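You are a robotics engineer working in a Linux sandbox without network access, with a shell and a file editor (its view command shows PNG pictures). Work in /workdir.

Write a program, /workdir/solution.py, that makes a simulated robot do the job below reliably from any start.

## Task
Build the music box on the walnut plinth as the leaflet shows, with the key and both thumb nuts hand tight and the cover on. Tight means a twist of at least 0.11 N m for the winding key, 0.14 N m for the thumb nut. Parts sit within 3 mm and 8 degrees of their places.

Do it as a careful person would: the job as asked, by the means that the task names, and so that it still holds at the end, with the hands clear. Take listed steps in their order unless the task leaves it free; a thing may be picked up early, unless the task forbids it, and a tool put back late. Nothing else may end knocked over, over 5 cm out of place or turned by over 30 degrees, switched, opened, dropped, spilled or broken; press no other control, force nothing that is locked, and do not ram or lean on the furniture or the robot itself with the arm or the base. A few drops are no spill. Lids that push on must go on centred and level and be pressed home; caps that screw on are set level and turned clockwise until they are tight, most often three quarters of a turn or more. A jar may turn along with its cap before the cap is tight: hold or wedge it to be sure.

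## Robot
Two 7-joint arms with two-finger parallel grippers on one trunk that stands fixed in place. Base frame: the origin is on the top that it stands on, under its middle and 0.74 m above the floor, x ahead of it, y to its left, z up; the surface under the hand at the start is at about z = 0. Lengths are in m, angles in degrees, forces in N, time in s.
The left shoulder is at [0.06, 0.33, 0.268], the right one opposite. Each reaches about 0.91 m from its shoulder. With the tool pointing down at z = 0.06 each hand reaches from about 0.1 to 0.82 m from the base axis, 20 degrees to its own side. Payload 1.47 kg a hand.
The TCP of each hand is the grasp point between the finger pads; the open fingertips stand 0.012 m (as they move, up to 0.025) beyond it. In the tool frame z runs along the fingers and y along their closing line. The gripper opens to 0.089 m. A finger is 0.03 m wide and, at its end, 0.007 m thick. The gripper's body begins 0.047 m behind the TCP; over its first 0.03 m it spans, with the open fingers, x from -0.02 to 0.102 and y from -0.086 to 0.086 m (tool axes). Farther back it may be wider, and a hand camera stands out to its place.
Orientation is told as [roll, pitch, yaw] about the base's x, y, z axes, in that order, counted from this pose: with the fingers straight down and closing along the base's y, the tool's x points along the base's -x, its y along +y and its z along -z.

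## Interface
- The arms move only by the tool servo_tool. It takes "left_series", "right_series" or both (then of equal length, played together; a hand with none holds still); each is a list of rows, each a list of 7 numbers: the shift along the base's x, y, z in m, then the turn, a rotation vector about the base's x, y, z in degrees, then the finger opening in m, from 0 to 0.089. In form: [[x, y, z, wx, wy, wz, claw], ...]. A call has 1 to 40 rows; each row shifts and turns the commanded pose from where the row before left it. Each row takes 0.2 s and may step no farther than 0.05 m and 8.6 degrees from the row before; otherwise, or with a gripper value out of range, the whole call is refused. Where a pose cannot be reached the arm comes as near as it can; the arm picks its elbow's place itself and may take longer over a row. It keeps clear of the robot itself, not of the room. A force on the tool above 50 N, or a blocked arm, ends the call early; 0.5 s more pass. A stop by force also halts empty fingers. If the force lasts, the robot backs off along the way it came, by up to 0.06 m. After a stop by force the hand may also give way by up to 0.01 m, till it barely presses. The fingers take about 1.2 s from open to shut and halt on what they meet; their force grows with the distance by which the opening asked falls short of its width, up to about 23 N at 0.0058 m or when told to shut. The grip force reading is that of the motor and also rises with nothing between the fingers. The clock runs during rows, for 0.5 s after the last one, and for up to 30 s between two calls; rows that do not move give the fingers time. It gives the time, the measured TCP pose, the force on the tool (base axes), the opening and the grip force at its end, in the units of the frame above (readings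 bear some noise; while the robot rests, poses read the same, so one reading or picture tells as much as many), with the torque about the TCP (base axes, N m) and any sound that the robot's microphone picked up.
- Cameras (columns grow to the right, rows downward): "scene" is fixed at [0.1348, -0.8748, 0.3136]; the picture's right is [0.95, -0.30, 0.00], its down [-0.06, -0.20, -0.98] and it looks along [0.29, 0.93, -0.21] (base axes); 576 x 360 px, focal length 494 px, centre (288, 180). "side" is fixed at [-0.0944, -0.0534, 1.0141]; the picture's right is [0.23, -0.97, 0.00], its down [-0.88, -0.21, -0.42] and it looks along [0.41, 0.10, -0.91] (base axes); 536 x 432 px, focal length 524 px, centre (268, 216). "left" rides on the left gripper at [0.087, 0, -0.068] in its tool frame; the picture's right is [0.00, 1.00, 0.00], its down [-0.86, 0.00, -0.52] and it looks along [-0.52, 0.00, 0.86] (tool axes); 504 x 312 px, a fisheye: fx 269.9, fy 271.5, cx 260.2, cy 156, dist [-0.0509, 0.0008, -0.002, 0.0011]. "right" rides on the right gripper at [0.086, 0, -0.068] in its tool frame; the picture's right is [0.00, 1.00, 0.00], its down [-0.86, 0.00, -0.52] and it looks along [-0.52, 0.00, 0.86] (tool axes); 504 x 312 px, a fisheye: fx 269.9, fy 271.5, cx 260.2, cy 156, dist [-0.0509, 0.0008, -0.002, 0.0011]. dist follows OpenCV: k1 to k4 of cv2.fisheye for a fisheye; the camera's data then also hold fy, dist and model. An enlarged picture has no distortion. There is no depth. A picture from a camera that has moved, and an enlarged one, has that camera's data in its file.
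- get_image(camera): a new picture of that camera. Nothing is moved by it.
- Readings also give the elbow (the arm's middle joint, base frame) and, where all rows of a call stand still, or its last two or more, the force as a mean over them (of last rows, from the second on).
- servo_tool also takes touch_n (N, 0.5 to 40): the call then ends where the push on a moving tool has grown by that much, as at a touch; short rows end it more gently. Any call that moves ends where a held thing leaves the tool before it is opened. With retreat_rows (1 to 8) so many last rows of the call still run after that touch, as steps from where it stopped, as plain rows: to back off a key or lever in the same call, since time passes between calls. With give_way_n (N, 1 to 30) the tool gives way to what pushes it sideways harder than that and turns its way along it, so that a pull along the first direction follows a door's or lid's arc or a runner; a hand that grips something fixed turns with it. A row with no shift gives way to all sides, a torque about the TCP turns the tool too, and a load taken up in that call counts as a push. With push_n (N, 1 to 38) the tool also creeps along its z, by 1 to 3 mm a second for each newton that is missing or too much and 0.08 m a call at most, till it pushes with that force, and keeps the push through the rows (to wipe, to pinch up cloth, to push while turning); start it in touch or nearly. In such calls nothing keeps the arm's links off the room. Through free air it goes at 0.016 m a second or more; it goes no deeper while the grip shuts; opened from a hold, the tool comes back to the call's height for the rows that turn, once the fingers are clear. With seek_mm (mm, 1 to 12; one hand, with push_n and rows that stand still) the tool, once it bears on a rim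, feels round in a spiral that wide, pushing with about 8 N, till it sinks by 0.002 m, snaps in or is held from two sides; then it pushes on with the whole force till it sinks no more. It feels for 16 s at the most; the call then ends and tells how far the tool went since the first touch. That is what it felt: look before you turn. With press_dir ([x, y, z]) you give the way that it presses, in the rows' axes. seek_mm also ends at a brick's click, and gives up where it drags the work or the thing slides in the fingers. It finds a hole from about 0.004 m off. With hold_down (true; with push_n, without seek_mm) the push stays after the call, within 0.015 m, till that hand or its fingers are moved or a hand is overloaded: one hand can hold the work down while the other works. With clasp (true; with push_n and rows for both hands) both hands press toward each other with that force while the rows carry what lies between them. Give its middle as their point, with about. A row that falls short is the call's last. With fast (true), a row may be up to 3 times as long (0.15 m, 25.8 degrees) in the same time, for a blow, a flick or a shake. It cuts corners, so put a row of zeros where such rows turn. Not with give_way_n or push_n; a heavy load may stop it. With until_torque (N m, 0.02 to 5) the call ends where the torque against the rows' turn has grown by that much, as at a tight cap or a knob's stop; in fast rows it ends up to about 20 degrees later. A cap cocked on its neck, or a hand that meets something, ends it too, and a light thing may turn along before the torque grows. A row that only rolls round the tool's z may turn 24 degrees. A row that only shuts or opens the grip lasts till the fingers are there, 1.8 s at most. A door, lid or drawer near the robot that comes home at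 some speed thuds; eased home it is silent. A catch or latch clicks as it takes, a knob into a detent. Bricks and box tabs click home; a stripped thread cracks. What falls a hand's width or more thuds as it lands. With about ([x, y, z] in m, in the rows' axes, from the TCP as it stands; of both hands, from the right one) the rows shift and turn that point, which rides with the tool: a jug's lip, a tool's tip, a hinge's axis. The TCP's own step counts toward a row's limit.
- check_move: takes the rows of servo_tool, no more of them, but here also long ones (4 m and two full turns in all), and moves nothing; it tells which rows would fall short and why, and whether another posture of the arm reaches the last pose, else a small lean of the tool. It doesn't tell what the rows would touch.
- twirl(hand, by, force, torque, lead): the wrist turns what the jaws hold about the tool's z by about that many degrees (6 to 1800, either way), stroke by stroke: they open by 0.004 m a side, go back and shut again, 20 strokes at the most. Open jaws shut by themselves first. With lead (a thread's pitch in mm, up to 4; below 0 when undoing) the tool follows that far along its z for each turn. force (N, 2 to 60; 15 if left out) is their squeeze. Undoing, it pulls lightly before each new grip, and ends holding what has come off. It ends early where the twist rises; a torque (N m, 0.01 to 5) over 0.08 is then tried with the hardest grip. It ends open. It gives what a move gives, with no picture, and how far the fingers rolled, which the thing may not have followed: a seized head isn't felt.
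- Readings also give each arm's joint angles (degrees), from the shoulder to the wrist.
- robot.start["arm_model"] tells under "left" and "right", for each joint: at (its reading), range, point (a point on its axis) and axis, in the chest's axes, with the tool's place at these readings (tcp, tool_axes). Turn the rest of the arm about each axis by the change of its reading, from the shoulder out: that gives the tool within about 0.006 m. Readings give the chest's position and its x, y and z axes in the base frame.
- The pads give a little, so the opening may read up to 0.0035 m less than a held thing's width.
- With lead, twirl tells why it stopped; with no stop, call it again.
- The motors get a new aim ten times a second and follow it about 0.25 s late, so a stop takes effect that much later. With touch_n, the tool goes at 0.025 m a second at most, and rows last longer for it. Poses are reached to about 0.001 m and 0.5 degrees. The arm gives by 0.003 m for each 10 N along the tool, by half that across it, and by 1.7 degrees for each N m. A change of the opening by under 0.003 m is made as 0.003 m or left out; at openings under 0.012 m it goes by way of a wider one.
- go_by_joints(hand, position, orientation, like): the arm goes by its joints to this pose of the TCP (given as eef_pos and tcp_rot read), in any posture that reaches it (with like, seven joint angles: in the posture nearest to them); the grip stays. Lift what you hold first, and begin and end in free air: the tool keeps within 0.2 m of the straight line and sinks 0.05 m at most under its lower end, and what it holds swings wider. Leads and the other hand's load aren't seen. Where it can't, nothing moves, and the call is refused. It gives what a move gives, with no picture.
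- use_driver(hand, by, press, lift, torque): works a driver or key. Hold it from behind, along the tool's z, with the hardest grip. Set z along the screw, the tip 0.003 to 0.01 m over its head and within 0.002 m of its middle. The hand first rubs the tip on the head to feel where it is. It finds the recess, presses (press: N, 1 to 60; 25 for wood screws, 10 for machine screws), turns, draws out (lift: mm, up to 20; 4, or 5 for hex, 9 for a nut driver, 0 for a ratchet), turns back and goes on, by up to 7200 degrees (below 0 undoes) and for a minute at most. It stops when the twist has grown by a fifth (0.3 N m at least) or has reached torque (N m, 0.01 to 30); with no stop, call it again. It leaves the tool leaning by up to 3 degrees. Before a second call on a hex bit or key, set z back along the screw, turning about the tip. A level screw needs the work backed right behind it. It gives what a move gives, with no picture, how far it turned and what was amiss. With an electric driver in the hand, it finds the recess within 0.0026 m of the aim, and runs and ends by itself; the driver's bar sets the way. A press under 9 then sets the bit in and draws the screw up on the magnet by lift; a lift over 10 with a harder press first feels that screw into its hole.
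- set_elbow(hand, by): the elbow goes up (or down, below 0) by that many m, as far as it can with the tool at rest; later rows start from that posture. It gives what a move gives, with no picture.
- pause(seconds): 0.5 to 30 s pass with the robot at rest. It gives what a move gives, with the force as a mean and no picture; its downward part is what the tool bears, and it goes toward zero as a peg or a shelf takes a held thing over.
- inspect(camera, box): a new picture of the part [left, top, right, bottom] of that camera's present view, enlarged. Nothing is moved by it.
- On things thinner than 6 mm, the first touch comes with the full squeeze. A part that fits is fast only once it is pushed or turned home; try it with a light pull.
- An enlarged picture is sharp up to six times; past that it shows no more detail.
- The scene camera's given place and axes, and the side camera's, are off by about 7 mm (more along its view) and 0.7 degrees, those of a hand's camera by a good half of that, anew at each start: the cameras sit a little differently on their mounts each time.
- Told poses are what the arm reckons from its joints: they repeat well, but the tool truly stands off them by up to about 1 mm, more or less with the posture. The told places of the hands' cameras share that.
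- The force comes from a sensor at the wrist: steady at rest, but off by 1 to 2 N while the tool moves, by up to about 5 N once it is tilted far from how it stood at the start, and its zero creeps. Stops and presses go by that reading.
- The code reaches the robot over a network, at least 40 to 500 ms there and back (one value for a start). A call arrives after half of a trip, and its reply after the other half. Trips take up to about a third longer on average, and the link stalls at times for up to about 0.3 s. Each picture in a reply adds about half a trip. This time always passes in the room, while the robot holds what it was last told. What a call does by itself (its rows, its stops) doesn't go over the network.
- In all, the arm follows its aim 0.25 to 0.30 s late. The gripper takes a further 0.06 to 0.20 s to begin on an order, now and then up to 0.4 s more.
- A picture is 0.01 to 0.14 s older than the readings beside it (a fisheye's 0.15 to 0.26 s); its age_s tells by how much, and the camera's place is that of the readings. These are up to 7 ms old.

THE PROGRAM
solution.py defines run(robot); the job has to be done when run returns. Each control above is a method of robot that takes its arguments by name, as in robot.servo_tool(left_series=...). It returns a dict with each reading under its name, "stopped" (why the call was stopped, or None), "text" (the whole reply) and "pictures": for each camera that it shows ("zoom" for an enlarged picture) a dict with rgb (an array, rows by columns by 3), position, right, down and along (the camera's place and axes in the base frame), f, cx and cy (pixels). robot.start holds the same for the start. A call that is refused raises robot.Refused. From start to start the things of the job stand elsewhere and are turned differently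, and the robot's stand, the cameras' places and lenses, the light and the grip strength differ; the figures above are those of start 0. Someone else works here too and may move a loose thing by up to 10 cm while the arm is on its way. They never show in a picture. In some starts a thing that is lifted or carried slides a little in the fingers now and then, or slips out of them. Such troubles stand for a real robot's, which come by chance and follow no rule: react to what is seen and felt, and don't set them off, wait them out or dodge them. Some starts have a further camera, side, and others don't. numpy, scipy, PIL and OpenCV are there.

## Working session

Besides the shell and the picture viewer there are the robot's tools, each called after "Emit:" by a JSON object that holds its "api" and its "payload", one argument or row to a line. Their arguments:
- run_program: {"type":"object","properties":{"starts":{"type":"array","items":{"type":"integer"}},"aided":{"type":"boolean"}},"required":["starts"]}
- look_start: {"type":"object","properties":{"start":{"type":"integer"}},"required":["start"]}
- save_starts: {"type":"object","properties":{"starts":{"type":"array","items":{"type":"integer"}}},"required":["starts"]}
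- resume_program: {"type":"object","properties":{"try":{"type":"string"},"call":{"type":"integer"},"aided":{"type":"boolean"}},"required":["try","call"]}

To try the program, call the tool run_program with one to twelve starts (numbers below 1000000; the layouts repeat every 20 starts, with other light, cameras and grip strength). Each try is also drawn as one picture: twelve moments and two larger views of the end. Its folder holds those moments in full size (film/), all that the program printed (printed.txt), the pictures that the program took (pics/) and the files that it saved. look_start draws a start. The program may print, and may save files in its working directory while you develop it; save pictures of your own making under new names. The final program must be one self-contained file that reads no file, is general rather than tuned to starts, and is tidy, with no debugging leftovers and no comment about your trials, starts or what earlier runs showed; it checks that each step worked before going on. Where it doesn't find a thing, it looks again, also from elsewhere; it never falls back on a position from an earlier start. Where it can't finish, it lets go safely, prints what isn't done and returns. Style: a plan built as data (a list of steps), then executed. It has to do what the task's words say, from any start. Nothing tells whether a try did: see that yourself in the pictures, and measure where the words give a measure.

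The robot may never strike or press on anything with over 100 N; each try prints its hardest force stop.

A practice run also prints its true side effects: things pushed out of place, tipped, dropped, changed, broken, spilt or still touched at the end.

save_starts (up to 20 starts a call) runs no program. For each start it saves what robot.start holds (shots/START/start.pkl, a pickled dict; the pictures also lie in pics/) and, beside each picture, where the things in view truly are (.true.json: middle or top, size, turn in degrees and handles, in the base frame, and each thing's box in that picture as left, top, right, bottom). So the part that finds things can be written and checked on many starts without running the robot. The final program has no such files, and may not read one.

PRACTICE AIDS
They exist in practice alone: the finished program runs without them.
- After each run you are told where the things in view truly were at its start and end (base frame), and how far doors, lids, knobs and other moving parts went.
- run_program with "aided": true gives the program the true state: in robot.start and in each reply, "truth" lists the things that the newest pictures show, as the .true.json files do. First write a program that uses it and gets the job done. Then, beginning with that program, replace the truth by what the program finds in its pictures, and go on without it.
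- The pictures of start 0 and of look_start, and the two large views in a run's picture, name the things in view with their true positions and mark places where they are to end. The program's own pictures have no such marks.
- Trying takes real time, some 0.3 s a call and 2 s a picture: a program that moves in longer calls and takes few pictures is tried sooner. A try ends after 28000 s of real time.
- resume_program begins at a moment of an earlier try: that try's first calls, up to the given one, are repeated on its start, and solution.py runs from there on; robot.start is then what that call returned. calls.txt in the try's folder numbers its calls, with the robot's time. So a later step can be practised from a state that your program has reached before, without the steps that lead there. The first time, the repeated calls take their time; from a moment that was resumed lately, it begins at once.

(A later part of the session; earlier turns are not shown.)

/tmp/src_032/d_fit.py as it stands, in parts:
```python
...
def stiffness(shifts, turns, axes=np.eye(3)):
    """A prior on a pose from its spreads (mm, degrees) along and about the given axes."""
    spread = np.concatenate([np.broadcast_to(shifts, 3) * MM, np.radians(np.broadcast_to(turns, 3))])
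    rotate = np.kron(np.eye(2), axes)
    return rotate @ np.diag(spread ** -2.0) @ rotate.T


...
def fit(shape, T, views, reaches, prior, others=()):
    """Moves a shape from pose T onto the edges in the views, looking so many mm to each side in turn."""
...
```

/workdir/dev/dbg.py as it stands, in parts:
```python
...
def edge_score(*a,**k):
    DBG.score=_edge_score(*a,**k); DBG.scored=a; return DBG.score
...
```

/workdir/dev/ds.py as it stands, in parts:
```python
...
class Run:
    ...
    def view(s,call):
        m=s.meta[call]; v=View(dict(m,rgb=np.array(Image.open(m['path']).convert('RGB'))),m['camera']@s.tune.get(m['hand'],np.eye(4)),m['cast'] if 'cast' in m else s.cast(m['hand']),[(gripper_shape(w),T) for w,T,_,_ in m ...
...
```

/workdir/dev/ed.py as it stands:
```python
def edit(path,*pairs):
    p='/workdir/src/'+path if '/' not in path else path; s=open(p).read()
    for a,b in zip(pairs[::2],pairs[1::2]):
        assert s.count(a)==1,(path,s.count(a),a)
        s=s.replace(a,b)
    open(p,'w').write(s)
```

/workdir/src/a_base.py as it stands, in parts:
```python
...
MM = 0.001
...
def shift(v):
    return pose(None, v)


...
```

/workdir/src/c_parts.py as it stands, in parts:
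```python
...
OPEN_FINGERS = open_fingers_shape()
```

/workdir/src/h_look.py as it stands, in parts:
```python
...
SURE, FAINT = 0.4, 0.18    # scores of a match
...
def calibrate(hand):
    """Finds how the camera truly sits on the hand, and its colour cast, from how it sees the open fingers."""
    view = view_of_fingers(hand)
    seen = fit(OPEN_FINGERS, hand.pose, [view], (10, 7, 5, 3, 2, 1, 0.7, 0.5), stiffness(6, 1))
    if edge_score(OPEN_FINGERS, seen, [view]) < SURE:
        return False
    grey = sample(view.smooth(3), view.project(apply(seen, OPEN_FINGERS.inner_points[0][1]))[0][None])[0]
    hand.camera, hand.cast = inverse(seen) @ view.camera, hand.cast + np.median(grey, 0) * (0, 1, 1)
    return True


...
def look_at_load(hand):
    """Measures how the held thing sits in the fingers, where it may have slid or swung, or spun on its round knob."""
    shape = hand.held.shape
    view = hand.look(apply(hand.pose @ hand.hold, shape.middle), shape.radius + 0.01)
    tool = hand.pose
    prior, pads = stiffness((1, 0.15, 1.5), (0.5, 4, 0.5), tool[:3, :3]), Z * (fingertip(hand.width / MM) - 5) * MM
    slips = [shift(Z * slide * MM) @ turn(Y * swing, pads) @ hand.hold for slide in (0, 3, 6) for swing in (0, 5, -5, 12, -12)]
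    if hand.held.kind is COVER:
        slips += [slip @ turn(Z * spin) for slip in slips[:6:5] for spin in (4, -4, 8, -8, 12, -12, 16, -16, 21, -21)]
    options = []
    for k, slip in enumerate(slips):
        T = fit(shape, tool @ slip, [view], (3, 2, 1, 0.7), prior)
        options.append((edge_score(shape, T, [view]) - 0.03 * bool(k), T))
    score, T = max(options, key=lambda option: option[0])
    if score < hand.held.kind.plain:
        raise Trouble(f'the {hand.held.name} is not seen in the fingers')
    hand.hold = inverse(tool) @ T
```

```bash
cd /workdir; cat > /tmp/e.py <<'EOF'
exec(open('/workdir/dev/ed.py').read())
edit('h_look.py', '''    seen = fit(OPEN_FINGERS, hand.pose, [view], (10, 7, 5, 3, 2, 1, 0.7, 0.5), stiffness(6, 1))
    if edge_score(OPEN_FINGERS, seen, [view]) < SURE:
        return False
''', '''    options = []
    for z, (x, y) in itertools.product((0, -9, 9, -18, 18), ((0, 0), (6, 0), (-6, 0), (0, 6), (0, -6))):
        guess = shift(view.camera[:3, :3] @ (x, y, z) * MM) @ hand.pose
        T = fit(OPEN_FINGERS, guess, [view], (7, 5, 3, 2, 1, 0.7, 0.5), stiffness(6, 1))
        options.append((edge_score(OPEN_FINGERS, T, [view]), T))
    score, seen = max(options, key=lambda option: option[0])
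    if score < SURE:
        return False
''')
EOF
python3 /tmp/e.py; cat src/a_base.py src/b_shape.py src/c_parts.py
```

```text
import contextlib
import functools
import heapq
import itertools
from dataclasses import dataclass, replace

import cv2
import numpy as np
from scipy import linalg, ndimage
from scipy.spatial.transform import Rotation

MM = 0.001
X, Y, Z = np.eye(3)


class Trouble(Exception):
    """A step did not work out."""


class NoWay(Trouble):
    """An arm cannot get where it should; it has not touched anything."""


# ---------------------------------------------------------------------------
# Poses: 4 x 4 matrices, lengths in m, angles in degrees
# ---------------------------------------------------------------------------

def pose(rotation=None, position=(0, 0, 0)):
    T = np.eye(4)
    if rotation is not None:
        T[:3, :3] = rotation
    T[:3, 3] = position
    return T


def shift(v):
    return pose(None, v)


def turn(rotvec, about=(0, 0, 0)):
    R = Rotation.from_rotvec(np.asarray(rotvec, float), degrees=True).as_matrix()
    return pose(R, about - R @ about)


def inverse(T):
    return np.linalg.inv(T)


def apply(T, points):
    return np.asarray(points) @ T[:3, :3].T + T[:3, 3]


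def unit(v):
    return v / np.maximum(np.linalg.norm(v, axis=-1, keepdims=True), 1e-12)


def turn_between(A, B):
    """Rotation vector, in the base's axes, that takes the axes of A to those of B."""
    return Rotation.from_matrix(B[:3, :3] @ A[:3, :3].T).as_rotvec(degrees=True)


def angle(u, v):
    return float(np.degrees(np.arccos(np.clip(unit(u) @ unit(v), -1, 1))))


def align(u, v, about=(0, 0, 0)):
    """The smallest turn that takes direction u to direction v."""
    axis = np.cross(u, v)
    if np.linalg.norm(axis) < 1e-9:
        axis = np.cross(u, (0.6, 0.8, 0.1))
    return turn(unit(axis) * angle(u, v), about)


def upright(T, about):
    """A pose turned about a point until its z axis points straight up or down."""
    return align(T[:3, 2], Z * np.sign(T[2, 2]), about) @ T


DOWN = pose(np.diag([-1.0, 1.0, -1.0]))


# ---------------------------------------------------------------------------
# Shapes: unions of convex solids, given in mm
# ---------------------------------------------------------------------------

class Solid:
    """A convex solid lofted through rings of corners. Round ones show no edges along their side."""

    def __init__(self, rings, stuff, round_sides=False):
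        self.rings, self.stuff, self.round_sides = np.array(rings, float) * MM, stuff, round_sides
        rings, after = self.rings, np.roll(self.rings, -1, 1)
        middle = rings.mean((0, 1))
        sides = unit(np.cross(after[1:] - rings[:-1], rings[1:] - after[:-1]))
        sides *= np.sign(((rings[1:] + rings[:-1] - 2 * middle) * sides).sum(-1, keepdims=True))
        cap = unit(np.cross(rings[0], after[0]).sum(0))
        cap *= np.sign(cap @ (rings[-1].mean(0) - middle))
        ends = np.broadcast_to(cap, (1,) + sides.shape[1:])
        self.faces = np.concatenate([-ends, sides, ends])
        self.normals = np.vstack([-cap, cap, sides.reshape(-1, 3)])
        self.offsets = (self.normals * np.vstack([rings[0, 0], rings[-1, 0], rings[1:].reshape(-1, 3)])).sum(1)

    def edges(self):
        """Start, end, the normals of the two faces that meet there, and whether it is a crease."""
        rings, sides = self.rings, self.faces[1:-1]
        hoops = (rings, np.roll(rings, -1, 1), self.faces[:-1], self.faces[1:])
        seams = (rings[:-1], rings[1:], np.roll(sides, 1, 1), sides)
        a, b, n1, n2 = (np.vstack([h.reshape(-1, 3), s.reshape(-1, 3)]) for h, s in zip(hoops, seams))
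        crease = (n1 * n2).sum(1) < 0.85
        crease[rings.size // 3:] &= not self.round_sides
        return a, b, n1, n2, crease


def circle(radius, z, at=(0, 0), corners=32):
    a = np.linspace(0, 2 * np.pi, corners, endpoint=False)
    return np.column_stack([at[0] + radius * np.cos(a), at[1] + radius * np.sin(a), np.full(corners, z)])


def lathe(profile, stuff, at=(0, 0), axes=(0, 1, 2)):
    """A turned solid from (radius, height) pairs; axes puts its own x, y, z in another order."""
    return Solid([circle(r, z, at)[:, axes] for r, z in profile], stuff, True)


def prism(outline, span, stuff, axes=(0, 1, 2), round_sides=False):
    return Solid([np.array([(u, v, w) for u, v in outline])[:, axes] for w in span], stuff, round_sides)


def block(xs, ys, zs, stuff):
    return prism([(xs[0], ys[0]), (xs[1], ys[0]), (xs[1], ys[1]), (xs[0], ys[1])], zs, stuff)


def oblong(x, y, radius, z):
    """A ring of corners round a rectangle of these half sizes, with rounded corners."""
    return [(sx * (x - radius) + radius * np.cos(a), sy * (y - radius) + radius * np.sin(a), z)
            for k, (sx, sy) in enumerate(((1, 1), (-1, 1), (-1, -1), (1, -1)))
            for a in np.radians(90 * k + np.array([0, 30, 60, 90]))]


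def pillow(x, y, zs, radius, stuff):
    """A block with all its edges rounded."""
    a = np.radians([5, 35, 62, 90])
    steps = list(zip(radius * (1 - np.sin(a)), radius * (1 - np.cos(a))))
    levels = [(inset, zs[0] + rise) for inset, rise in steps] + [(inset, zs[1] - rise) for inset, rise in steps[::-1]]
    return Solid([oblong(x - inset, y - inset, radius - inset, z) for inset, z in levels], stuff, True)


def hole(radius, z, at=(0, 0), facing=1):
    """The rim of a hole in a face that looks up (1) or down (-1)."""
    return circle(radius, z, at, 24) * MM, facing * Z


class Hull:
    """The faces of several convex solids."""

    def __init__(self, solids):
        self.normals = np.vstack([s.normals for s in solids])
        self.offsets = np.concatenate([s.offsets for s in solids])
        self.firsts = np.cumsum([0] + [len(s.offsets) for s in solids[:-1]])

    def distance(self, points):
        """About how far the points are from the solids; below 0 inside them."""
        return np.maximum.reduceat(points @ self.normals.T - self.offsets, self.firsts, axis=1).min(1)

    def hides(self, points, eye, grown=-0.2 * MM):
        """Whether a solid lies between each point and the eye."""
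        near = (points @ self.normals.T - (self.offsets + grown)).astype(np.float32)
        far = (eye @ self.normals.T - (self.offsets + grown)).astype(np.float32)
        with np.errstate(divide='ignore', invalid='ignore'):
            t = near / (near - far)
        enter = np.maximum.reduceat(np.where(near > 0, np.where(far > 0, 2, t), 0), self.firsts, axis=1)
        leave = np.minimum.reduceat(np.where(far > 0, t, 1), self.firsts, axis=1)
        return (enter < leave).any(1)


class Shape:
    """Solids and rims, with points strewn along their edges. Its grain tells how coarsely it is matched to pictures."""

    def __init__(self, solids, rims=(), spacing=1.0, grain=1):
        self.solids, self.rims, self.grain = solids, rims, grain
        self.hull, self.opaque = Hull(solids), Hull([s for s in solids if s.stuff != 'clear'])
        self.corners = np.vstack([s.rings.reshape(-1, 3) for s in solids])
        self.middle = (self.corners.min(0) + self.corners.max(0)) / 2
        self.radius = np.linalg.norm(self.corners - self.middle, axis=1).max()
        a, b, n1, n2, crease = self.edges()
        length = np.linalg.norm(b - a, axis=1)
        counts = np.maximum(1, np.round(length / (spacing * MM))).astype(int)
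        self.edge_of = k = np.repeat(np.arange(len(a)), counts)
        self.share = np.concatenate([(np.arange(n) + 0.5) / n for n in counts])
        self.points = a[k] + (b - a)[k] * self.share[:, None]
        self.tangents, self.n1, self.n2, self.crease = unit(b - a)[k], n1[k], n2[k], crease[k]
        self.weights = np.minimum(1, (length / counts)[k] / (spacing * MM))
        behind, before, beside = (self.hull.distance(self.points + 0.1 * MM * d) < 0
                                  for d in (self.n1 - self.n2, self.n2 - self.n1, self.n1 + self.n2))
        self.seam = (behind | before) & ~beside & ((self.n1 * self.n2).sum(1) < 0.3)
        frame = np.vstack([self.corners, self.points])
        self.frame = frame[np.unique(np.round(frame / (2 * MM)), axis=0, return_index=True)[1]]

    def inner_points(self):
        """Points strewn through the solids of each stuff, and the solids of other stuff that may hide them."""
        random, strewn = np.random.default_rng(0), {}
        solids = [s for s in self.solids if s.stuff != 'clear']
        sizes = np.array([np.prod(np.sort(np.ptp(s.rings, axis=(0, 1)))[1:]) for s in solids])
        for s, size in zip(solids, sizes):
            points = random.uniform(s.rings.min((0, 1)), s.rings.max((0, 1)), (4000, 3))
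            depth = -Hull([s]).distance(points)
            strewn.setdefault(s.stuff, []).extend(points[depth > 0.16 * depth.max()][:max(4, int(60 * size / sizes.sum()))])
        return [(stuff, np.array(points), [s for s in solids if s.stuff != stuff]) for stuff, points in strewn.items()]

    def bodies(self, eye):
        """Each stuff with its inner points that no other stuff hides from an eye."""
        for stuff, points, others in self.inner_points:
            yield stuff, points[~Hull(others).hides(points, eye)] if others else points

    def edges(self):
        parts = [s.edges() for s in self.solids]
        for rim, normals in self.rims:
            normals = np.broadcast_to(normals, rim.shape)
            parts.append((rim, np.roll(rim, -1, 0), normals, normals, np.ones(len(rim), bool)))
        return (np.concatenate(c) for c in zip(*parts))

    def visible(self, eye):
        """Indices of the edge points that an eye at this place sees as creases or as the outline."""
        rays = eye - self.points
        a, b = (rays * self.n1).sum(1) > 0, (rays * self.n2).sum(1) > 0
        seen = np.flatnonzero(np.where(self.crease, a | b, a != b) & ~self.seam)
        return seen[~self.opaque.hides(self.points[seen], eye)]


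def joined(pieces):
    """One shape made of several (shape, pose)."""
    solids = [Solid(apply(T, s.rings) / MM, s.stuff, s.round_sides) for shape, T in pieces for s in shape.solids]
    return Shape(solids, [(apply(T, rim), normals @ T[:3, :3].T) for shape, T in pieces for rim, normals in shape.rims], 1.5)


def gap(a, A, b, B, far=0.03):
    """The room between two shapes at these poses, up to far; below 0 where they cut into each other."""
    room = far
    if np.linalg.norm(apply(A, a.middle) - apply(B, b.middle)) > a.radius + b.radius + far:
        return room
    for one, other, T in ((a, b, inverse(B) @ A), (b, a, inverse(A) @ B)):
        points = apply(T, one.frame)
        points = points[((points > other.corners.min(0) - room) & (points < other.corners.max(0) + room)).all(1)]
        if len(points):
            room = min(room, other.hull.distance(points).min())
    return room


# ---------------------------------------------------------------------------
# The parts of the music box and what stands round them (mm)
# ---------------------------------------------------------------------------

STUDS = ((-14, -21), (36, -21))
ARBOR = (-54, 8)
ALONG_X, ALONG_Y = (2, 0, 1), (0, 2, 1)


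def peg(radius, zs, at):
    return lathe([(radius, zs[0]), (radius, zs[1] - 1), (radius - 1, zs[1])], 'steel', at)


def fork(x, y, foot, slot, stuff):
    prongs = [[(y + s * u, slot + v) for u, v in ((3, 0), (8, 0), (8, 10), (5.6, 10), (3, 6))] for s in (1, -1)]
    return [block((x - 2, x + 2), (y - 8, y + 8), (foot, slot), stuff)] + [
        prism(prong, (x - 2, x + 2), stuff, ALONG_X) for prong in prongs]


def rectangle(x, y, z):
    return [(x, y, z), (-x, y, z), (-x, -y, z), (x, -y, z)]


def plinth_shape():
    platform = Solid([rectangle(81, 41, 18), rectangle(81, 41, 22), rectangle(79, 39, 24)], 'walnut')
    return Shape([pillow(95, 55, (3, 18), 3, 'walnut'), platform] + [peg(3, (24, 60), at) for at in STUDS], spacing=1.5)


def bedplate_shape():
    solids = [block((-75, 75), (-29, 29), (0, 6), 'brass'), block((-23.9, 45.9), (-27.9, -14.1), (6, 10.8), 'brass'),
              peg(3, (6, 30), ARBOR), peg(2, (6, 14), (66, 1)), peg(2, (6, 14), (66, 15))]
    solids += fork(-30, 12, 6, 19, 'brass') + fork(52, 12, 6, 19, 'brass')
    return Shape(solids, [hole(3.4, 10.8, at) for at in STUDS] + [hole(3.4, 0, at, -1) for at in STUDS], 1.2)


def barrel_shape():
    return Shape([lathe([(17, 0), (17, 3)], 'brass'), lathe([(16.55, 3), (16.55, 16)], 'steel')],
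                 [hole(4.15, 16), hole(4.15, 0, facing=-1)], 0.7)


def key_shape():
    wing = np.array([(0, 10.05), (5.3, 10.05), (15, 12.7), (16.6, 14.6), (16.6, 19.6), (15.6, 21.7), (13.2, 22.7), (0, 19.6)])
    return Shape([lathe([(6, 0), (6, 10)], 'brass')] + [
        prism(wing * (s, 1), (-2.4, 2.4), 'brass', ALONG_Y, True) for s in (1, -1)], [hole(3.9, 0, facing=-1)], 0.5)


def cylinder_shape():
    pieces = [([(10.8, -32), (10.8, 34.6)], 'brass'), ([(12.3, -35), (12.3, -32)], 'steel'),
              ([(4, -38), (4, 38)], 'brass'), ([(2, -44), (2.5, -43.5), (2.5, 43.5), (2, 44)], 'steel')]
    return Shape([lathe(profile, stuff, axes=ALONG_X) for profile, stuff in pieces], spacing=0.8)


def governor_shape():
    return Shape([block((-6.9, 6.9), (-12.9, 12.9), zs, 'blue') for zs in ((0, 9.85), (10.15, 19.6))] + [
        lathe([(1.5, 19.6), (1.5, 34)], 'steel'), block((-1, 1), (-10.9, 10.9), (24, 32.6), 'brass')], spacing=0.7)


def comb_shape():
    return Shape([block((-34.82, 34.82), (-6.8, 6.8), (0, 10), 'steel'), block((-29.9, 32.9), (6.8, 20.7), (8.5, 10), 'steel')],
                 [hole(3.55, z, (x, 0), facing) for x in (-25, 25) for z, facing in ((10, 1), (0, -1))])


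def nut_shape():
    return Shape([lathe([(6.5, 0), (6.5, 8)], 'brass'), lathe([(11.05, 8), (11.05, 18)], 'brass')],
                 [hole(3.25, 18), hole(3.5, 0, facing=-1)], 0.5)


def cover_shape():
    shell = Solid([oblong(85, 45, 4, 0), oblong(85, 45, 4, 59), oblong(84.2, 44.2, 3.5, 61), oblong(82, 42, 2, 62)], 'clear', True)
    knob = [lathe([(4.8, 62), (4.8, 67)], 'brass'), lathe([(8.9, 67), (8.9, 75), (7, 77)], 'brass')]
    inner_rim = np.array(rectangle(82.5, 42.5, 0)) * MM, np.array([-Y, X, Y, -X])
    return Shape([shell] + knob, [inner_rim])


def movement_board_shape():
    rails = [block((x - 5, x + 5), (24, 72), (8, 17), 'board') for x in (-53, 53)]
    return Shape([block((-100, 100), (-95, 95), (0, 8), 'board'), lathe([(11, 8), (11, 12)], 'board', (66, -48))] + rails,
                 [hole(7, 12, (66, -48))], 2)


def cover_board_shape():
    solids = [block((-110, 110), (-115, 115), (0, 8), 'board'), block((26, 90), (-35, -21), (8, 16), 'board')]
    return Shape(solids + fork(-86, -22, 8, 21, 'board') + fork(-4, -22, 8, 21, 'board'), spacing=2)


def leaflet_shape():
    return Shape([prism([(-96, 4), (-92.3, 4), (56.2, 263.5), (53.3, 265)], (-210, 210), 'paper', ALONG_X)], spacing=4, grain=3)


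def turns(axis, count):
    return [turn(axis * 360 * k / count) for k in range(count)]


def lying(rotvec, height):
    return shift(Z * height * MM) @ turn(rotvec)


@dataclass(eq=False)
class Grip:
    """The fingers close along 'across' on the point 'at', which lies aside of the pads' middle by one of 'asides'.
    Their tips reach 'depth' past it (all in mm). A poor grip has a cost."""
    at: tuple
    across: np.ndarray
    width: float
    depth: float
    cost: float = 0
    asides: tuple = (0, 4, -4, 8, -8, 11, -11)


@dataclass(eq=False)
class Kind:
    """A shape, how it is gripped, the turns that leave it the same, the ways it can lie on a flat,
    and the least score at which it counts as seen, which is lower where its edges are faint."""
    shape: Shape
    grips: list = ()
    axis: np.ndarray = None
    folds: int = 1
    rests: tuple = (np.eye(4),)
    plain: float = 0.28

    @property
    def twins(self):
        return turns(Z if self.axis is None else self.axis, self.folds)

    @property
    def all_rests(self):
        """The ways it can lie on a flat, with each side up that looks the same."""
        return [rest @ twin for rest in self.rests for twin in self.twins[::self.folds if rest is UPRIGHT else max(1, self.folds // 12)]]

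    @property
    def floors(self):
        """The heights (mm) that it may lie at; what is not to be gripped stands flat on the table."""
        return (0, 8, 15, 24, 31) if self.grips else (0,)

    @property
    def lookalikes(self):
        """The turns that leave its outline much the same."""
        rotvecs = np.outer((90, 180, 270), Z) if not self.grips else 180 * np.eye(3) if len(self.rests) > 1 else [180 * Z]
        return [np.eye(4)] + [turn(rotvec, self.shape.middle) for rotvec in rotvecs]


ROUND = 24
UPRIGHT = np.eye(4)
LEAFLET = Kind(leaflet_shape())
PLINTH = Kind(plinth_shape(), plain=0.2)
BEDPLATE = Kind(bedplate_shape(), [Grip((2 + x, 0, 3), Y, 58, 2.3, abs(x) / 4) for x in (0, 26, -26, 48, -48)])
BARREL = Kind(barrel_shape(), [Grip((0, 0, 10), Y, 33, 6)], Z, ROUND, (UPRIGHT, lying(X * 180, 16), lying(Y * 90, 17)))
KEY = Kind(key_shape(), [Grip((0, 0, 17), Y, 5, 5), Grip((0, 0, 15), X, 34, 4), Grip((0, 0, 5), X, 12, 5)],
           Z, 2, (UPRIGHT, lying(X * 105, 8.4)))
CYLINDER = Kind(cylinder_shape(), [Grip((0, 0, 0), Y, 22, 8), Grip((-15, 0, 0), Y, 22, 8, 3, (0, 8, -8)),
                                   Grip((18, 0, 0), Y, 22, 8, 3, (0, 8, -8)), Grip((0, 0, 8), X, 70, 3.2, 7, (0,))],
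                X, ROUND, (lying(Y * 0, 11), lying(Y * 12, 19), lying(Y * -12, 19)))
GOVERNOR = Kind(governor_shape(), [Grip((0, 0, 13), Y, 26, 7), Grip((0, 0, 13), X, 14, 7, 2), Grip((0, 0, 17), Y, 26, 6, 2, (0,)),
                                   Grip((0, 0, 0), Y, 26, 7, 2, (8, -8)), Grip((0, 0, 0), X, 14, 7, 2, (8, -8))],
                Z, 2, (UPRIGHT, lying(Y * 90, 7), lying(X * 90, 13)))
COMB = Kind(comb_shape(), [Grip((0, 0, 5.5), X, 70, 4.5), Grip((0, 0, 10), X, 70, 4, 5, (0,)),
                           Grip((0, 0, 0), X, 70, 4, 2, (0, 11.3, -11.3))],
            rests=(UPRIGHT, lying(X * 180, 10), lying(X * 90, 6.8)))
NUT = Kind(nut_shape(), [Grip((0, 0, 14), Y, 22, 4.5), Grip((0, 0, 2), Y, 13, 4.5, 2, (0, 10.3, -10.3))],
           Z, ROUND, (UPRIGHT, lying(X * 180, 18), lying(Y * 90, 11), lying(Y * 62, 5.8)))
COVER = Kind(cover_shape(), [Grip((0, 0, 72), across, 18, 7.5) for across in (Y, X)], Z, 2, plain=0.23)

# Everything on the table, in the order in which it is searched for: large things first.
KINDS = {'leaflet': LEAFLET, 'plinth': PLINTH, 'bedplate': BEDPLATE, 'cover': COVER, 'comb': COMB,
         'cylinder': CYLINDER, 'spring barrel': BARREL, 'first thumb nut': NUT, 'second thumb nut': NUT, 'winding key': KEY,
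         'governor': GOVERNOR, 'cover board': Kind(cover_board_shape()), 'movement board': Kind(movement_board_shape())}

ARM_FOOT = Shape([lathe([(62, 0), (62, 10)], 'robot'), lathe([(48, 10), (45, 150)], 'robot')], spacing=3)
ARM_COLUMN = Shape([lathe([(58, 0), (58, 330)], 'robot')], spacing=5)    # what an arm's first link may hide
ARM_PLACES = [shift((0.06, 0.33, 0)), shift((0.06, -0.33, 0))]
ROBOT_FEET = [(ARM_FOOT, T) for T in ARM_PLACES] + [(Shape([lathe([(50, 0), (50, 45)], 'robot')], spacing=3), np.eye(4))]


def fingertip(opening):
    """How far the fingertips stand beyond the TCP at this opening (both in mm)."""
    return np.interp(opening, (0, 14, 22, 33, 45, 58, 70, 89), (24.4, 25, 25, 24.6, 23.7, 21.4, 18.9, 12))


@functools.lru_cache(None)
def gripper_shape(opening):
    """The gripper in the tool frame at an opening in whole mm. Its camera does not hide things from itself."""
    pad, tip = opening / 2, fingertip(opening)
    out, back = (np.interp(opening, (0, 20, 58, 89), v) for v in ((50, 58, 74, 86), (-46, -48, -56, -66)))
    solids = [Solid([rectangle(20, 48, -47), rectangle(37, 50, -140), rectangle(40, 40, -190)], 'robot'),
              block((-56, -30), (-18, 18), (-115, -75), 'robot'),
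              prism([(96, -62), (109, -85), (85, -101), (35, -130), (35, -118), (71, -76)], (-14, 14), 'clear', ALONG_Y)]
    for s in (1, -1):
        link = [(pad, tip - 40), (pad + 17, tip - 42), (out, back), (out, back - 12), (45, -92), (0.75 * pad, -50)]
        solids += [block((-15.3, 15.3), (s * pad, s * (pad + 7)), (tip - 40, tip), 'robot'),
                   block((-14, 14), (s * (pad + 7), s * (pad + 13)), (tip - 42, tip - 15), 'robot'),
                   prism(cv2.convexHull(np.float32(link))[:, 0] * (s, 1), (-16, 16), 'robot', ALONG_X)]
    return Shape(solids, spacing=2.5)


def open_fingers_shape():
    """The outline of the wide open fingers in the tool frame: pads, plates and ribs."""
    layers = ((14.4, -25.6, 10.9, 44.4, 47.5), (15, -28.6, 12.35, 47.5, 52.1), (7, -28.6, -1.9, 52.1, 59.1))
    shape = Shape([prism([(x, z + (back + tip) / 2) for x, z, _ in oblong(half, (tip - back) / 2, 2, 0)],
                         (s * inner, s * outer), 'robot', ALONG_Y) for half, back, tip, inner, outer in layers for s in (1, -1)],
                  spacing=0.7)
    shape.crease[:] = False
    return shape


OPEN_FINGERS = open_fingers_shape()
```

```bash
cd /workdir; cat src/d_fit.py src/e_find.py src/f_arm.py
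```

```text
# ---------------------------------------------------------------------------
# Pictures, and fitting shapes to their edges
# ---------------------------------------------------------------------------

class View:
    """An undistorted picture, the camera's pose and colour cast, and the things (shape, pose) that block its sight."""

    def __init__(self, picture, camera, cast, blockers):
        self.rgb, self.f = picture['rgb'], picture['f']
        self.centre = np.array([picture['cx'], picture['cy']]) - 0.5
        self.size = np.array(self.rgb.shape[1::-1])
        self.camera, self.blockers = camera, list(blockers)
        r, g, b = cv2.split(np.log(self.rgb.astype(np.float32) + 12))
        self.tones = cv2.merge([0.3 * r + 0.55 * g + 0.15 * b, 1.6 * (r - g), 1.1 * (g - b)]) - np.float32(cast)
        self.blurred = {}

    @property
    def eye(self):
        return self.camera[:3, 3]

    def project(self, points):
        c = (points - self.eye) @ self.camera[:3, :3]
        depth = np.maximum(c[..., 2], 1e-3)
        return self.centre + self.f * c[..., :2] / depth[..., None], depth

    def rays(self, uv):
        c = (np.asarray(uv, float) - self.centre) / self.f
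        return np.concatenate([c, np.ones_like(c[..., :1])], -1) @ self.camera[:3, :3].T

    def on_level(self, uv, z):
        rays = self.rays(uv)
        return self.eye + rays * ((z - self.eye[2]) / np.minimum(rays[..., 2:], -1e-3))

    def inside(self, uv, margin=3):
        return ((uv > margin) & (uv < self.size - 1 - margin)).all(-1)

    def unblocked(self, points, others=()):
        free = np.ones(len(points), bool)
        for shape, T in itertools.chain(self.blockers, others):
            if free.any():
                back = inverse(T)
                free[free] = ~shape.opaque.hides(apply(back, points[free]), apply(back, self.eye), 0.3 * MM)
        return free

    def smooth(self, sigma):
        sigma = round(2 * sigma) / 2
        if sigma not in self.blurred:
            self.blurred[sigma] = cv2.GaussianBlur(self.tones, (0, 0), sigma)
        return self.blurred[sigma]


def sample(image, uv):
    return cv2.remap(image, uv.astype(np.float32), None, cv2.INTER_LINEAR, borderMode=cv2.BORDER_REPLICATE)


class Edges:
    """The picture's edges found across each visible edge point of a shape, within reach (m) of it."""

    def __init__(self, view, shape, T, reach, others=(), most=500):
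        index = shape.visible(apply(inverse(T), view.eye))
        inside = view.inside(view.project(apply(T, shape.points[index]))[0])
        index = index[inside][::1 + inside.sum() // most]
        unblocked = view.unblocked(apply(T, shape.points[index]), others)
        self.share = inside.mean() * unblocked.mean() if len(index) else 0.0
        index = index[unblocked]
        points = apply(T, shape.points[index])
        uv, depth = view.project(points)
        along = view.project(points + 1e-4 * shape.tangents[index] @ T[:3, :3].T)[0] - uv
        foreshortened = np.linalg.norm(along, axis=1) * depth / (1e-4 * view.f)
        self.view, self.index, self.points, self.uv = view, index, points, uv
        self.weights = shape.weights[index] * np.minimum(1, foreshortened)
        along = unit(along)
        self.across = along[:, ::-1] * (1, -1)
        self.pixel = depth / view.f
        if not len(index):
            self.offsets = self.strength = np.zeros((0, 1))
            self.gradient, self.step = np.zeros((0, 3)), 1
            return
        c = (uv - view.centre) / view.f
        self.gradient = np.column_stack([self.across, -(self.across * c).sum(1)]) @ view.camera[:3, :3].T
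        self.step = step = max(1.0, reach / np.median(self.pixel) / 9)
        half = int(np.clip(reach / np.median(self.pixel) / step, 4, 9)) + 2
        ticks = np.arange(-half, half + 1) * step
        line = uv[:, None] + ticks[:, None] * self.across[:, None]
        image = view.smooth(max(1.0, 0.7 * step))
        left, mid, right = (sample(image, line + s * step * along[:, None]) for s in (-1.5, 0, 1.5))
        profile = (left + mid + right) / 3
        rise = np.linalg.norm(profile[:, 2:] - profile[:, :-2], axis=-1)
        aslant = np.linalg.norm(right - left, axis=-1)[:, 2:-2] / 1.5
        before, here, after = rise[:, :-2], rise[:, 1:-1], rise[:, 2:]
        peak = (here > before) & (here >= after) & view.inside(line[:, 2:-2], 1)
        nudge = 0.5 * (before - after) / np.minimum(before - 2 * here + after, -1e-9)
        self.offsets = (ticks[2:-2] + step * np.where(peak, nudge, 0)) * self.pixel[:, None]
        self.strength = peak * here ** 2 / (here ** 2 + 0.05 ** 2) * np.exp(-(aslant / (0.45 * here + 1e-6)) ** 2)

    def jacobian(self, about):
        """How the points move across their edges with a shift and a turn (rad) about a point."""
        return np.hstack([self.gradient, np.cross(self.points - about, self.gradient)])

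    def match(self, moved, sigma):
        """The likeliest offset of each edge, once the points have moved so far, and the trust in it."""
        sigma = np.maximum(sigma, 0.6 * self.pixel)[:, None]
        w = self.strength * np.exp(-0.5 * ((self.offsets - moved[:, None]) / sigma) ** 2)
        total = w.sum(1)
        return (w * self.offsets).sum(1) / (total + 1e-9), self.weights * total / (total + 0.25)

    def support(self, grain):
        sigma = grain * np.maximum(0.3 * MM, 0.8 * self.pixel)[:, None]
        return (self.strength * np.exp(-0.5 * (self.offsets / sigma) ** 2)).max(1)


def twist(step, about):
    return shift(step[:3]) @ turn(np.degrees(step[3:]), about)


def stiffness(shifts, turns, axes=np.eye(3)):
    """A prior on a pose from its spreads (mm, degrees) along and about the given axes."""
    spread = np.concatenate([np.broadcast_to(shifts, 3) * MM, np.radians(np.broadcast_to(turns, 3))])
    rotate = np.kron(np.eye(2), axes)
    return rotate @ np.diag(spread ** -2.0) @ rotate.T


EDGE_NOISE = 0.8 * MM


def best_step(found, jacobians, prior, drift, reach):
    """The change of some unknowns that brings the edge points nearest to the edges found."""
    step = np.zeros(len(prior))
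    for sigma in reach * np.array([0.6, 0.5, 0.4, 0.3, 0.25, 0.2, 0.2]):
        H, g = prior.copy(), -prior @ drift
        for edges, J in zip(found, jacobians):
            target, trust = edges.match(J @ step, sigma)
            trust = trust / EDGE_NOISE ** 2
            H += J.T @ (J * trust[:, None])
            g += J.T @ (target * trust)
        step = np.linalg.solve(H, g)
    return step


def fit(shape, T, views, reaches, prior, others=()):
    """Moves a shape from pose T onto the edges in the views, looking so many mm to each side in turn."""
    anchor = T
    for reach in np.array(reaches) * MM * shape.grain:
        about = apply(T, shape.middle)
        found = [Edges(view, shape, T, reach, others) for view in views]
        step = best_step(found, [edges.jacobian(about) for edges in found], prior, offset(anchor, T, shape.middle), reach)
        T = twist(step, about) @ T
    return T


def fit_camera(sights, others):
    """Moves a camera on its mount, and some shapes, until all its views agree; tells the move in the camera's axes.

    A sight is a shape, its pose, the prior on that and the views that show it."""
    shapes, poses, priors, views = map(list, zip(*sights))
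    prior, moved = linalg.block_diag(stiffness(3, 0.5), *priors), np.eye(4)
    for reach in np.array((6, 4, 3, 2, 1.5, 1, 1)) * MM:
        found, jacobians, middles = [], [], [apply(T, shape.middle) for shape, T in zip(shapes, poses)]
        for k, (shape, T) in enumerate(zip(shapes, poses)):
            for view in views[k]:
                found.append(Edges(view, shape, T, reach, [other for other in others if other[0] is not shape]))
                J = np.zeros((len(found[-1].points), len(prior)))
                J[:, :6] = -found[-1].jacobian(view.eye) @ np.kron(np.eye(2), view.camera[:3, :3])
                J[:, 6 * k + 6:6 * k + 12] = found[-1].jacobian(middles[k])
                jacobians.append(J)
        drift = np.pad(offset(np.eye(4), moved, np.zeros(3)), (0, len(prior) - 6))
        steps = best_step(found, jacobians, prior, drift, reach).reshape(-1, 6)
        poses = [twist(step, middle) @ T for step, middle, T in zip(steps[1:], middles, poses)]
        moved = moved @ twist(steps[0], np.zeros(3))
        for view in set().union(*views):
            view.camera = view.camera @ twist(steps[0], np.zeros(3))
    return moved


def edge_score(shape, T, views, others=()):
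    """The share of the shape's visible edges that the views bear out."""
    found = [Edges(v, shape, T, 0.9 * MM * shape.grain ** 2, others) for v in views]
    total = sum(e.weights.sum() for e in found)
    return sum(e.support(shape.grain) @ e.weights for e in found) / (total + 5)


def in_sight(shape, T, views, others=()):
    """How much of a shape's outline the views could show, added up."""
    return sum(Edges(v, shape, T, MM, others, 100).share for v in views)


def offset(A, B, point):
    """The shift of a point of a thing, and the thing's turn (rad), from pose A to pose B."""
    return np.concatenate([apply(B, point) - apply(A, point), np.radians(turn_between(A, B))])


# ---------------------------------------------------------------------------
# Searching views from above for a kind of thing
# ---------------------------------------------------------------------------

# The range of each stuff's red-over-green and green-over-blue tones, counted from those of the grey fingers.
STUFFS = {'brass': ((-0.2, 1.5), (0.39, 3)), 'steel': ((-0.25, 0.03), (-0.2, 0.05)), 'blue': ((-2, -0.14), (-2, -0.16)),
          'walnut': ((0.15, 1), (-0.05, 0.13)), 'board': ((0.08, 0.18), (0.17, 0.28)), 'paper': ((-0.06, 0.06), (-0.03, 0.06))}
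SLANTS = 8


def likeness(tones, stuff):
    """How well the tones suit a stuff, from 0 to 1; glare may be any metal."""
    low, high = np.array(STUFFS[stuff], np.float32).T
    beyond = np.maximum(low - tones[..., 1:], tones[..., 1:] - high).max(-1)
    glare = np.clip((tones[..., 0] - 5.35) * 5, 0, 0.7) * (stuff in ('brass', 'steel'))
    return np.maximum(np.clip(1 - beyond / 0.1, 0, 1), glare)


def stuff_score(shape, T, views, others=()):
    """How well the views' colours suit what the shape is made of."""
    votes = {}
    for view in views:
        for stuff, points in shape.bodies(apply(inverse(T), view.eye)):
            points = apply(T, points)
            uv = view.project(points)[0]
            uv = uv[view.inside(uv) & view.unblocked(points, others)]
            if len(uv):
                votes.setdefault(stuff, []).extend(likeness(sample(view.smooth(1), uv[None]), stuff)[0])
    return sum(np.mean(v) * len(v) ** 0.5 for v in votes.values()) / (sum(len(v) ** 0.5 for v in votes.values()) + 0.1)


class Chart:
    """The edges, by their slant, and the colours of some views, carried onto level planes at any height."""

    def __init__(self, views, grain=1):
        self.cell, self.storey = 2 * MM * grain, 4 * MM * grain
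        self.views, self.sheets, self.layers = views, [self.sheet(view) for view in views], {}
        self.low = np.min([low for low, _ in self.sheets], 0)
        self.size = np.max([np.int_((low - self.low) / self.cell) + channels[0].shape for low, channels in self.sheets], 0)

    def sheet(self, view):
        """A view as if it looked straight down on the table: its corner, and its channels with what is seen last."""
        outline = view.on_level(view.size * np.array([(0, 0), (0, 1), (1, 0), (1, 1)]), 0)[:, :2]
        low, high = np.maximum(outline.min(0), view.eye[:2] - 0.4), np.minimum(outline.max(0), view.eye[:2] + 0.4)
        xs, ys = np.meshgrid(*(np.arange(a, b, self.cell / 2) for a, b in zip(low, high)), indexing='ij')
        ground = np.stack([xs, ys, 0 * xs], -1)
        uv = view.project(ground)[0]
        tones = sample(view.smooth(np.clip(0.3 * self.cell * view.f / view.eye[2], 1, 4)), uv)
        seen = view.inside(uv[::6, ::6], 4)
        seen[seen] = view.unblocked(ground[::6, ::6][seen])
        seen = np.kron(ndimage.binary_erosion(seen, border_value=1), np.ones((6, 6), np.float32))[:len(xs), :xs.shape[1]]
        gx, gy = np.gradient(tones, axis=(0, 1))
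        double = ((gx + 1j * gy) ** 2).sum(-1)
        strength = np.abs(double) / (np.abs(double) + 0.02 ** 2)
        channels = []
        for slant in np.arange(SLANTS) * 2 * np.pi / SLANTS:
            response = np.float32(strength * np.maximum(0, np.cos(np.angle(double) - slant)) ** 2)
            response = cv2.GaussianBlur(response, (0, 0), 1)
            channels.append(1.5 * (response - cv2.blur(response, (21, 21))))
        channels += [likeness(tones, stuff) for stuff in STUFFS] + [1]
        return low, [np.array((c * seen)[::2, ::2], np.float32) for c in channels]

    def layer(self, height, channel):
        if (height, channel) not in self.layers:
            total = np.zeros(self.size, np.float32)
            for view, (low, channels) in zip(self.views, self.sheets):
                scale = view.eye[2] / max(0.03, view.eye[2] - height * self.storey)
                x, y = (view.eye[:2] + scale * (self.low - view.eye[:2]) - low) / self.cell
                total += cv2.warpAffine(channels[channel], np.array([(scale, 0, y), (0, scale, x)]), tuple(self.size[::-1]),
                                        flags=cv2.INTER_LINEAR | cv2.WARP_INVERSE_MAP)
            self.layers[height, channel] = total if channel == -1 else np.int16(200 * total / np.maximum(self.layer(height, -1), 0.9))
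        return self.layers[height, channel]

    def mean(self, points, channels):
        """For each cell, the mean of what the channels show at the points, were they counted from that cell."""
        total = np.zeros(self.size, np.int16)
        cells = np.round(points / (self.cell, self.cell, self.storey)).astype(int)
        for (i, j, height), channel in zip(cells.tolist(), channels):
            n, m = self.size - (abs(i), abs(j))
            if n > 0 and m > 0:
                total[max(0, -i):, max(0, -j):][:n, :m] += self.layer(height, channel)[max(0, i):, max(0, j):][:n, :m]
        return total / np.float32(200 * max(1, len(points)))

    def guesses(self, kind, count, likelihood):
        """The likeliest poses at which a kind's outline and colours fit."""
        best, which, poses = np.full(self.size, -1, np.float32), np.zeros(self.size, int), []
        for rest in kind.rests:
            points, tangents, body, stuffs, halo = template(kind, rest)
            upright = kind.axis is not None and abs(rest[2, :3] @ kind.axis) > 0.99
            around = int(np.clip(np.pi * kind.shape.radius / self.cell, 24, 240))
            for yaw, floor in itertools.product(np.arange(0, 360 / (kind.folds if upright else 1), 360 / around), kind.floors):
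                T = shift(Z * floor * MM) @ turn(Z * yaw)
                slants = np.round((np.arctan2(tangents[:, 1], tangents[:, 0]) + np.radians(yaw + 90)) * SLANTS / np.pi).astype(int)
                standing_out = self.mean(apply(T, body), stuffs) * (1 - 0.7 * self.mean(apply(T, halo), [max(stuffs, key=stuffs.count)] * len(halo)))
                score = self.mean(apply(T, points), slants % SLANTS) * (0.2 + standing_out)
                which[score > best] = len(poses)
                best = np.maximum(best, score)
                poses.append(T @ rest)
        peaks = np.argwhere(best == ndimage.maximum_filter(best, 5))
        found = [(best[i, j], shift((*(self.low + self.cell * np.array([i, j])), 0)) @ poses[which[i, j]])
                 for i, j in peaks[np.argsort(-best[tuple(peaks.T)])[:10 * count]]]
        return [T for _, T in sorted(found, key=lambda f: -f[0] * likelihood(f[1]))[:count]]


def template(kind, rest):
    """A resting thing seen from above: edge points and their directions, inner points and their channels, and points round it."""
    shape, eye = kind.shape, apply(inverse(rest), 2 * Z)
    index = shape.visible(eye)
    tangents = shape.tangents[index] @ rest[:3, :3].T
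    length = np.cumsum(shape.weights[index] * np.linalg.norm(tangents[:, :2], axis=1) ** 2)
    chosen = np.searchsorted(length, np.linspace(0, length[-1], 90, endpoint=False))
    inner = [(point, SLANTS + list(STUFFS).index(stuff)) for stuff, points in shape.bodies(eye) for point in points]
    body, channels = zip(*inner[::1 + len(inner) // 25])
    corners = apply(rest, shape.corners)
    outline = cv2.convexHull(np.float32((corners[:, None, :2] + circle(6, 0, corners=8)[:, :2] * MM).reshape(-1, 2)))[:, 0]
    along = np.cumsum(np.linalg.norm(outline - np.roll(outline, 1, 0), axis=1))
    halo = [np.interp(np.arange(16) * along[-1] / 16, along, c, period=along[-1]) for c in outline.T]
    halo = np.column_stack(halo + [np.full(16, corners[:, 2].min())])
    return apply(rest, shape.points[index[chosen]]), tangents[chosen], apply(rest, body), channels, halo


def merit(shape, T, views, others):
    """How well the views bear out a shape at a pose, by edges and by colours; 0 where it would float or lie in a thing."""
    body = apply(T, np.vstack([points for _, points, _ in shape.inner_points]))
    buried = np.any([other.hull.distance(apply(inverse(P), body)) < 0 for other, P in others] + [body[:, 2] < -2 * MM], 0)
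    afloat = apply(T, shape.corners)[:, 2].min() > 0.025 and all(gap(shape, T, other, P) > 9 * MM for other, P in others)
    if buried.mean() > 0.3 or afloat:
        return 0.0
    return (edge_score(shape, T, views, others) * (0.25 + 0.75 * stuff_score(shape, T, views, others))
            * min(1.0, 2 * in_sight(shape, T, views, others)))


def leeway(kind):
    """The prior on a roughly known pose."""
    return stiffness(5, 8) if kind.grips else stiffness((5 * kind.shape.grain, 5 * kind.shape.grain, 0.1), (0.01, 0.01, 6))


def refined(kind, starts, views, others):
    """(merit, pose) of a kind of thing, fitted to the views from each of the starting poses, the best first."""
    shape, found = kind.shape, []
    for T in starts:
        middle = apply(T, shape.middle)
        near = [v for v in views if v.inside(v.project(middle)[0], -v.f * shape.radius / v.eye[2])]
        T = fit(shape, T, near, (6, 4, 3, 2, 1.5, 1, 0.7), leeway(kind), others)
        found.append((merit(shape, T, near, others), T))
    return sorted(found, key=lambda f: -f[0])


def turned_right(kind, T, views, others):
    """The merit and the pose of whichever of a pose's lookalikes fits best."""
    return refined(kind, [T @ lookalike for lookalike in kind.lookalikes], views, others)[0]


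def tumbled(kind, T, views, others):
    """The merit and the pose of a thing that lies at about the same place, whichever way round."""
    middle = apply(T, kind.shape.middle)
    starts = [turn(rotvec, middle) @ T for rotvec in Rotation.create_group('I').as_rotvec(degrees=True)]
    return turned_right(kind, refined(kind, starts, views, others)[0][1], views, others)


# ---------------------------------------------------------------------------
# Arm kinematics
# ---------------------------------------------------------------------------

# Rows of balls round the links of the upright left arm: link, from, to (from the shoulder), radius.
LINK_BALLS = [
    (0, (0, 0, -0.2), (0, 0, 0), 0.055),
    (1, (0, -0.08, 0), (0, -0.08, 0.12), 0.048),
    (1, (0, -0.03, 0.13), (0, 0, 0.19), 0.048),
    (2, (0.02, 0, 0.24), (0.0525, 0, 0.293), 0.052),
    (3, (0.0525, 0.085, 0.293), (-0.025, 0.085, 0.42), 0.046),
    (3, (-0.025, 0.03, 0.44), (-0.025, 0, 0.53), 0.046),
    (4, (-0.025, 0.05, 0.56), (-0.025, 0.06, 0.6355), 0.042),
    (5, (-0.025, 0, 0.6355), (-0.101, 0, 0.62), 0.046),
    (5, (-0.101, 0, 0.67), (-0.101, 0, 0.72), 0.044),
]
# Balls round the gripper, in the tool frame: middle and radius.
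GRIPPER_BALLS = [
    ((0, 0.02, -0.085), 0.042), ((0, -0.02, -0.085), 0.042), ((0, 0, -0.125), 0.048),
    ((-0.042, 0, -0.1), 0.026), ((0.087, 0, -0.072), 0.021), ((0.062, 0, -0.105), 0.018),
    ((0, 0.066, -0.055), 0.022), ((0, -0.066, -0.055), 0.022),
    ((0, 0.054, -0.01), 0.024), ((0, -0.054, -0.01), 0.024), ((0, 0, 0.005), 0.022),
]


class Chain:
    """One arm's joints as screw axes of its upright posture; works on many postures at once."""

    def __init__(self, model, chest, side):
        self.limits = np.array(model['range'], float)
        self.axes = unit(np.array(model['axis'], float)) @ chest[:3, :3].T
        self.points = apply(chest, model['point'])
        tool = chest @ pose(Rotation.from_matrix(np.array(model['tool_axes']).T).as_matrix(), model['tcp'])
        upright = self.links(-np.array([model['at']], float))[0]
        self.axes = np.einsum('kij,kj->ki', upright[:, :3, :3], self.axes)
        self.points = np.array([apply(T, p) for T, p in zip(upright, self.points)])
        self.tool = upright[6] @ tool
        self.shoulder = self.points[1]
        balls = [(link, self.shoulder + np.multiply(p, (1, side, 1)), r) for link, a, b, r in LINK_BALLS
                 for p in np.linspace(a, b, 1 + int(np.ceil(np.linalg.norm(np.subtract(a, b)) / 0.05)))]
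        balls += [(6, apply(self.tool, p), r) for p, r in GRIPPER_BALLS]
        self.ball_link, self.ball_middle, self.ball_radius = (np.array(c) for c in zip(*balls))

    def links(self, Q):
        steps = np.tile(np.eye(4), (len(Q), 7, 1, 1))
        turns = (np.radians(Q)[..., None] * self.axes).reshape(-1, 3)
        steps[..., :3, :3] = Rotation.from_rotvec(turns).as_matrix().reshape(-1, 7, 3, 3)
        steps[..., :3, 3] = self.points - np.einsum('nkij,kj->nki', steps[..., :3, :3], self.points)
        for k in range(1, 7):
            steps[:, k] = steps[:, k - 1] @ steps[:, k]
        return steps

    def tools(self, Q):
        return self.links(Q)[:, 6] @ self.tool

    def balls(self, Q):
        L = self.links(Q)[:, self.ball_link]
        return np.einsum('nbij,bj->nbi', L[..., :3, :3], self.ball_middle) + L[..., :3, 3]

    def solve(self, target, Q, swivel=None, rounds=40):
        """The postures in which the arm gets from Q to the target, or else those with the elbow's axis risen by swivel."""
        Q, stride = np.array(Q, float), 4 if swivel is None else 30
        for _ in range(rounds):
            L = self.links(Q)
            T = L[:, 6] @ self.tool
            axes = np.einsum('nkij,kj->nki', L[..., :3, :3], self.axes)
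            points = np.einsum('nkij,kj->nki', L[..., :3, :3], self.points) + L[..., :3, 3]
            J, error = np.zeros((len(Q), 7, 7)), np.zeros((len(Q), 7))
            J[..., :3] = np.cross(axes, T[:, None, :3, 3] - points)
            J[..., 3:6] = 0.3 * axes
            error[:, :3] = target[..., :3, 3] - T[:, :3, 3]
            error[:, 3:6] = 0.3 * Rotation.from_matrix(target[..., :3, :3] @ T[:, :3, :3].swapaxes(1, 2)).as_rotvec()
            miss = np.linalg.norm(error, axis=1)
            if swivel is not None:
                J[:, :3, 6] = 0.1 * np.cross(axes[:, :3], axes[:, 3:4])[..., 2]
                error[:, 6] = 0.1 * (swivel - axes[:, 3, 2])
            if np.abs(error).max() < 2e-5:
                break
            normal = J @ J.swapaxes(1, 2) + (2e-5 + 0.02 * miss ** 2)[:, None, None] * np.eye(7)
            step = np.degrees(np.linalg.solve(normal, J @ error[..., None])[..., 0])
            Q += step / np.maximum(1, np.abs(step).max(1, keepdims=True) / stride)
        Q[:, 6] = (Q[:, 6] + 180) % 360 - 180
        return Q, (miss < 5e-4) & (self.slack(Q).min(1) > 1)

    def slack(self, Q):
        return np.minimum(Q - self.limits[:, 0], self.limits[:, 1] - Q)

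    def postures(self, target):
        """A spread of postures, elbow in to elbow out, that reach the target."""
        wrist = target[:3, 3] - 0.2 * target[:3, 2] - self.shoulder
        heading = np.degrees(np.arctan2(wrist[1], wrist[0])) * self.axes[0, 2]
        swivel, swing, bend = (c.ravel() for c in np.meshgrid(np.linspace(-0.6, 0.6, 13), (-45, 0, 45), (-25, 25)))
        Q = np.array([(heading + s, b, -s, 130, 0, 50, 0) for s, b in zip(swing, bend)])
        roll = Rotation.from_matrix(target[:3, :3] @ self.tools(Q)[:, :3, :3].swapaxes(1, 2)).as_rotvec(degrees=True)
        Q[:, 6] = -roll[:, 2] * self.axes[6, 2]
        Q, good = self.solve(target, Q, swivel)
        repeated = np.triu(np.abs(Q[:, None] - Q).max(2) < 4, 1) & good[:, None]
        return Q[good & ~repeated.any(0)]
```

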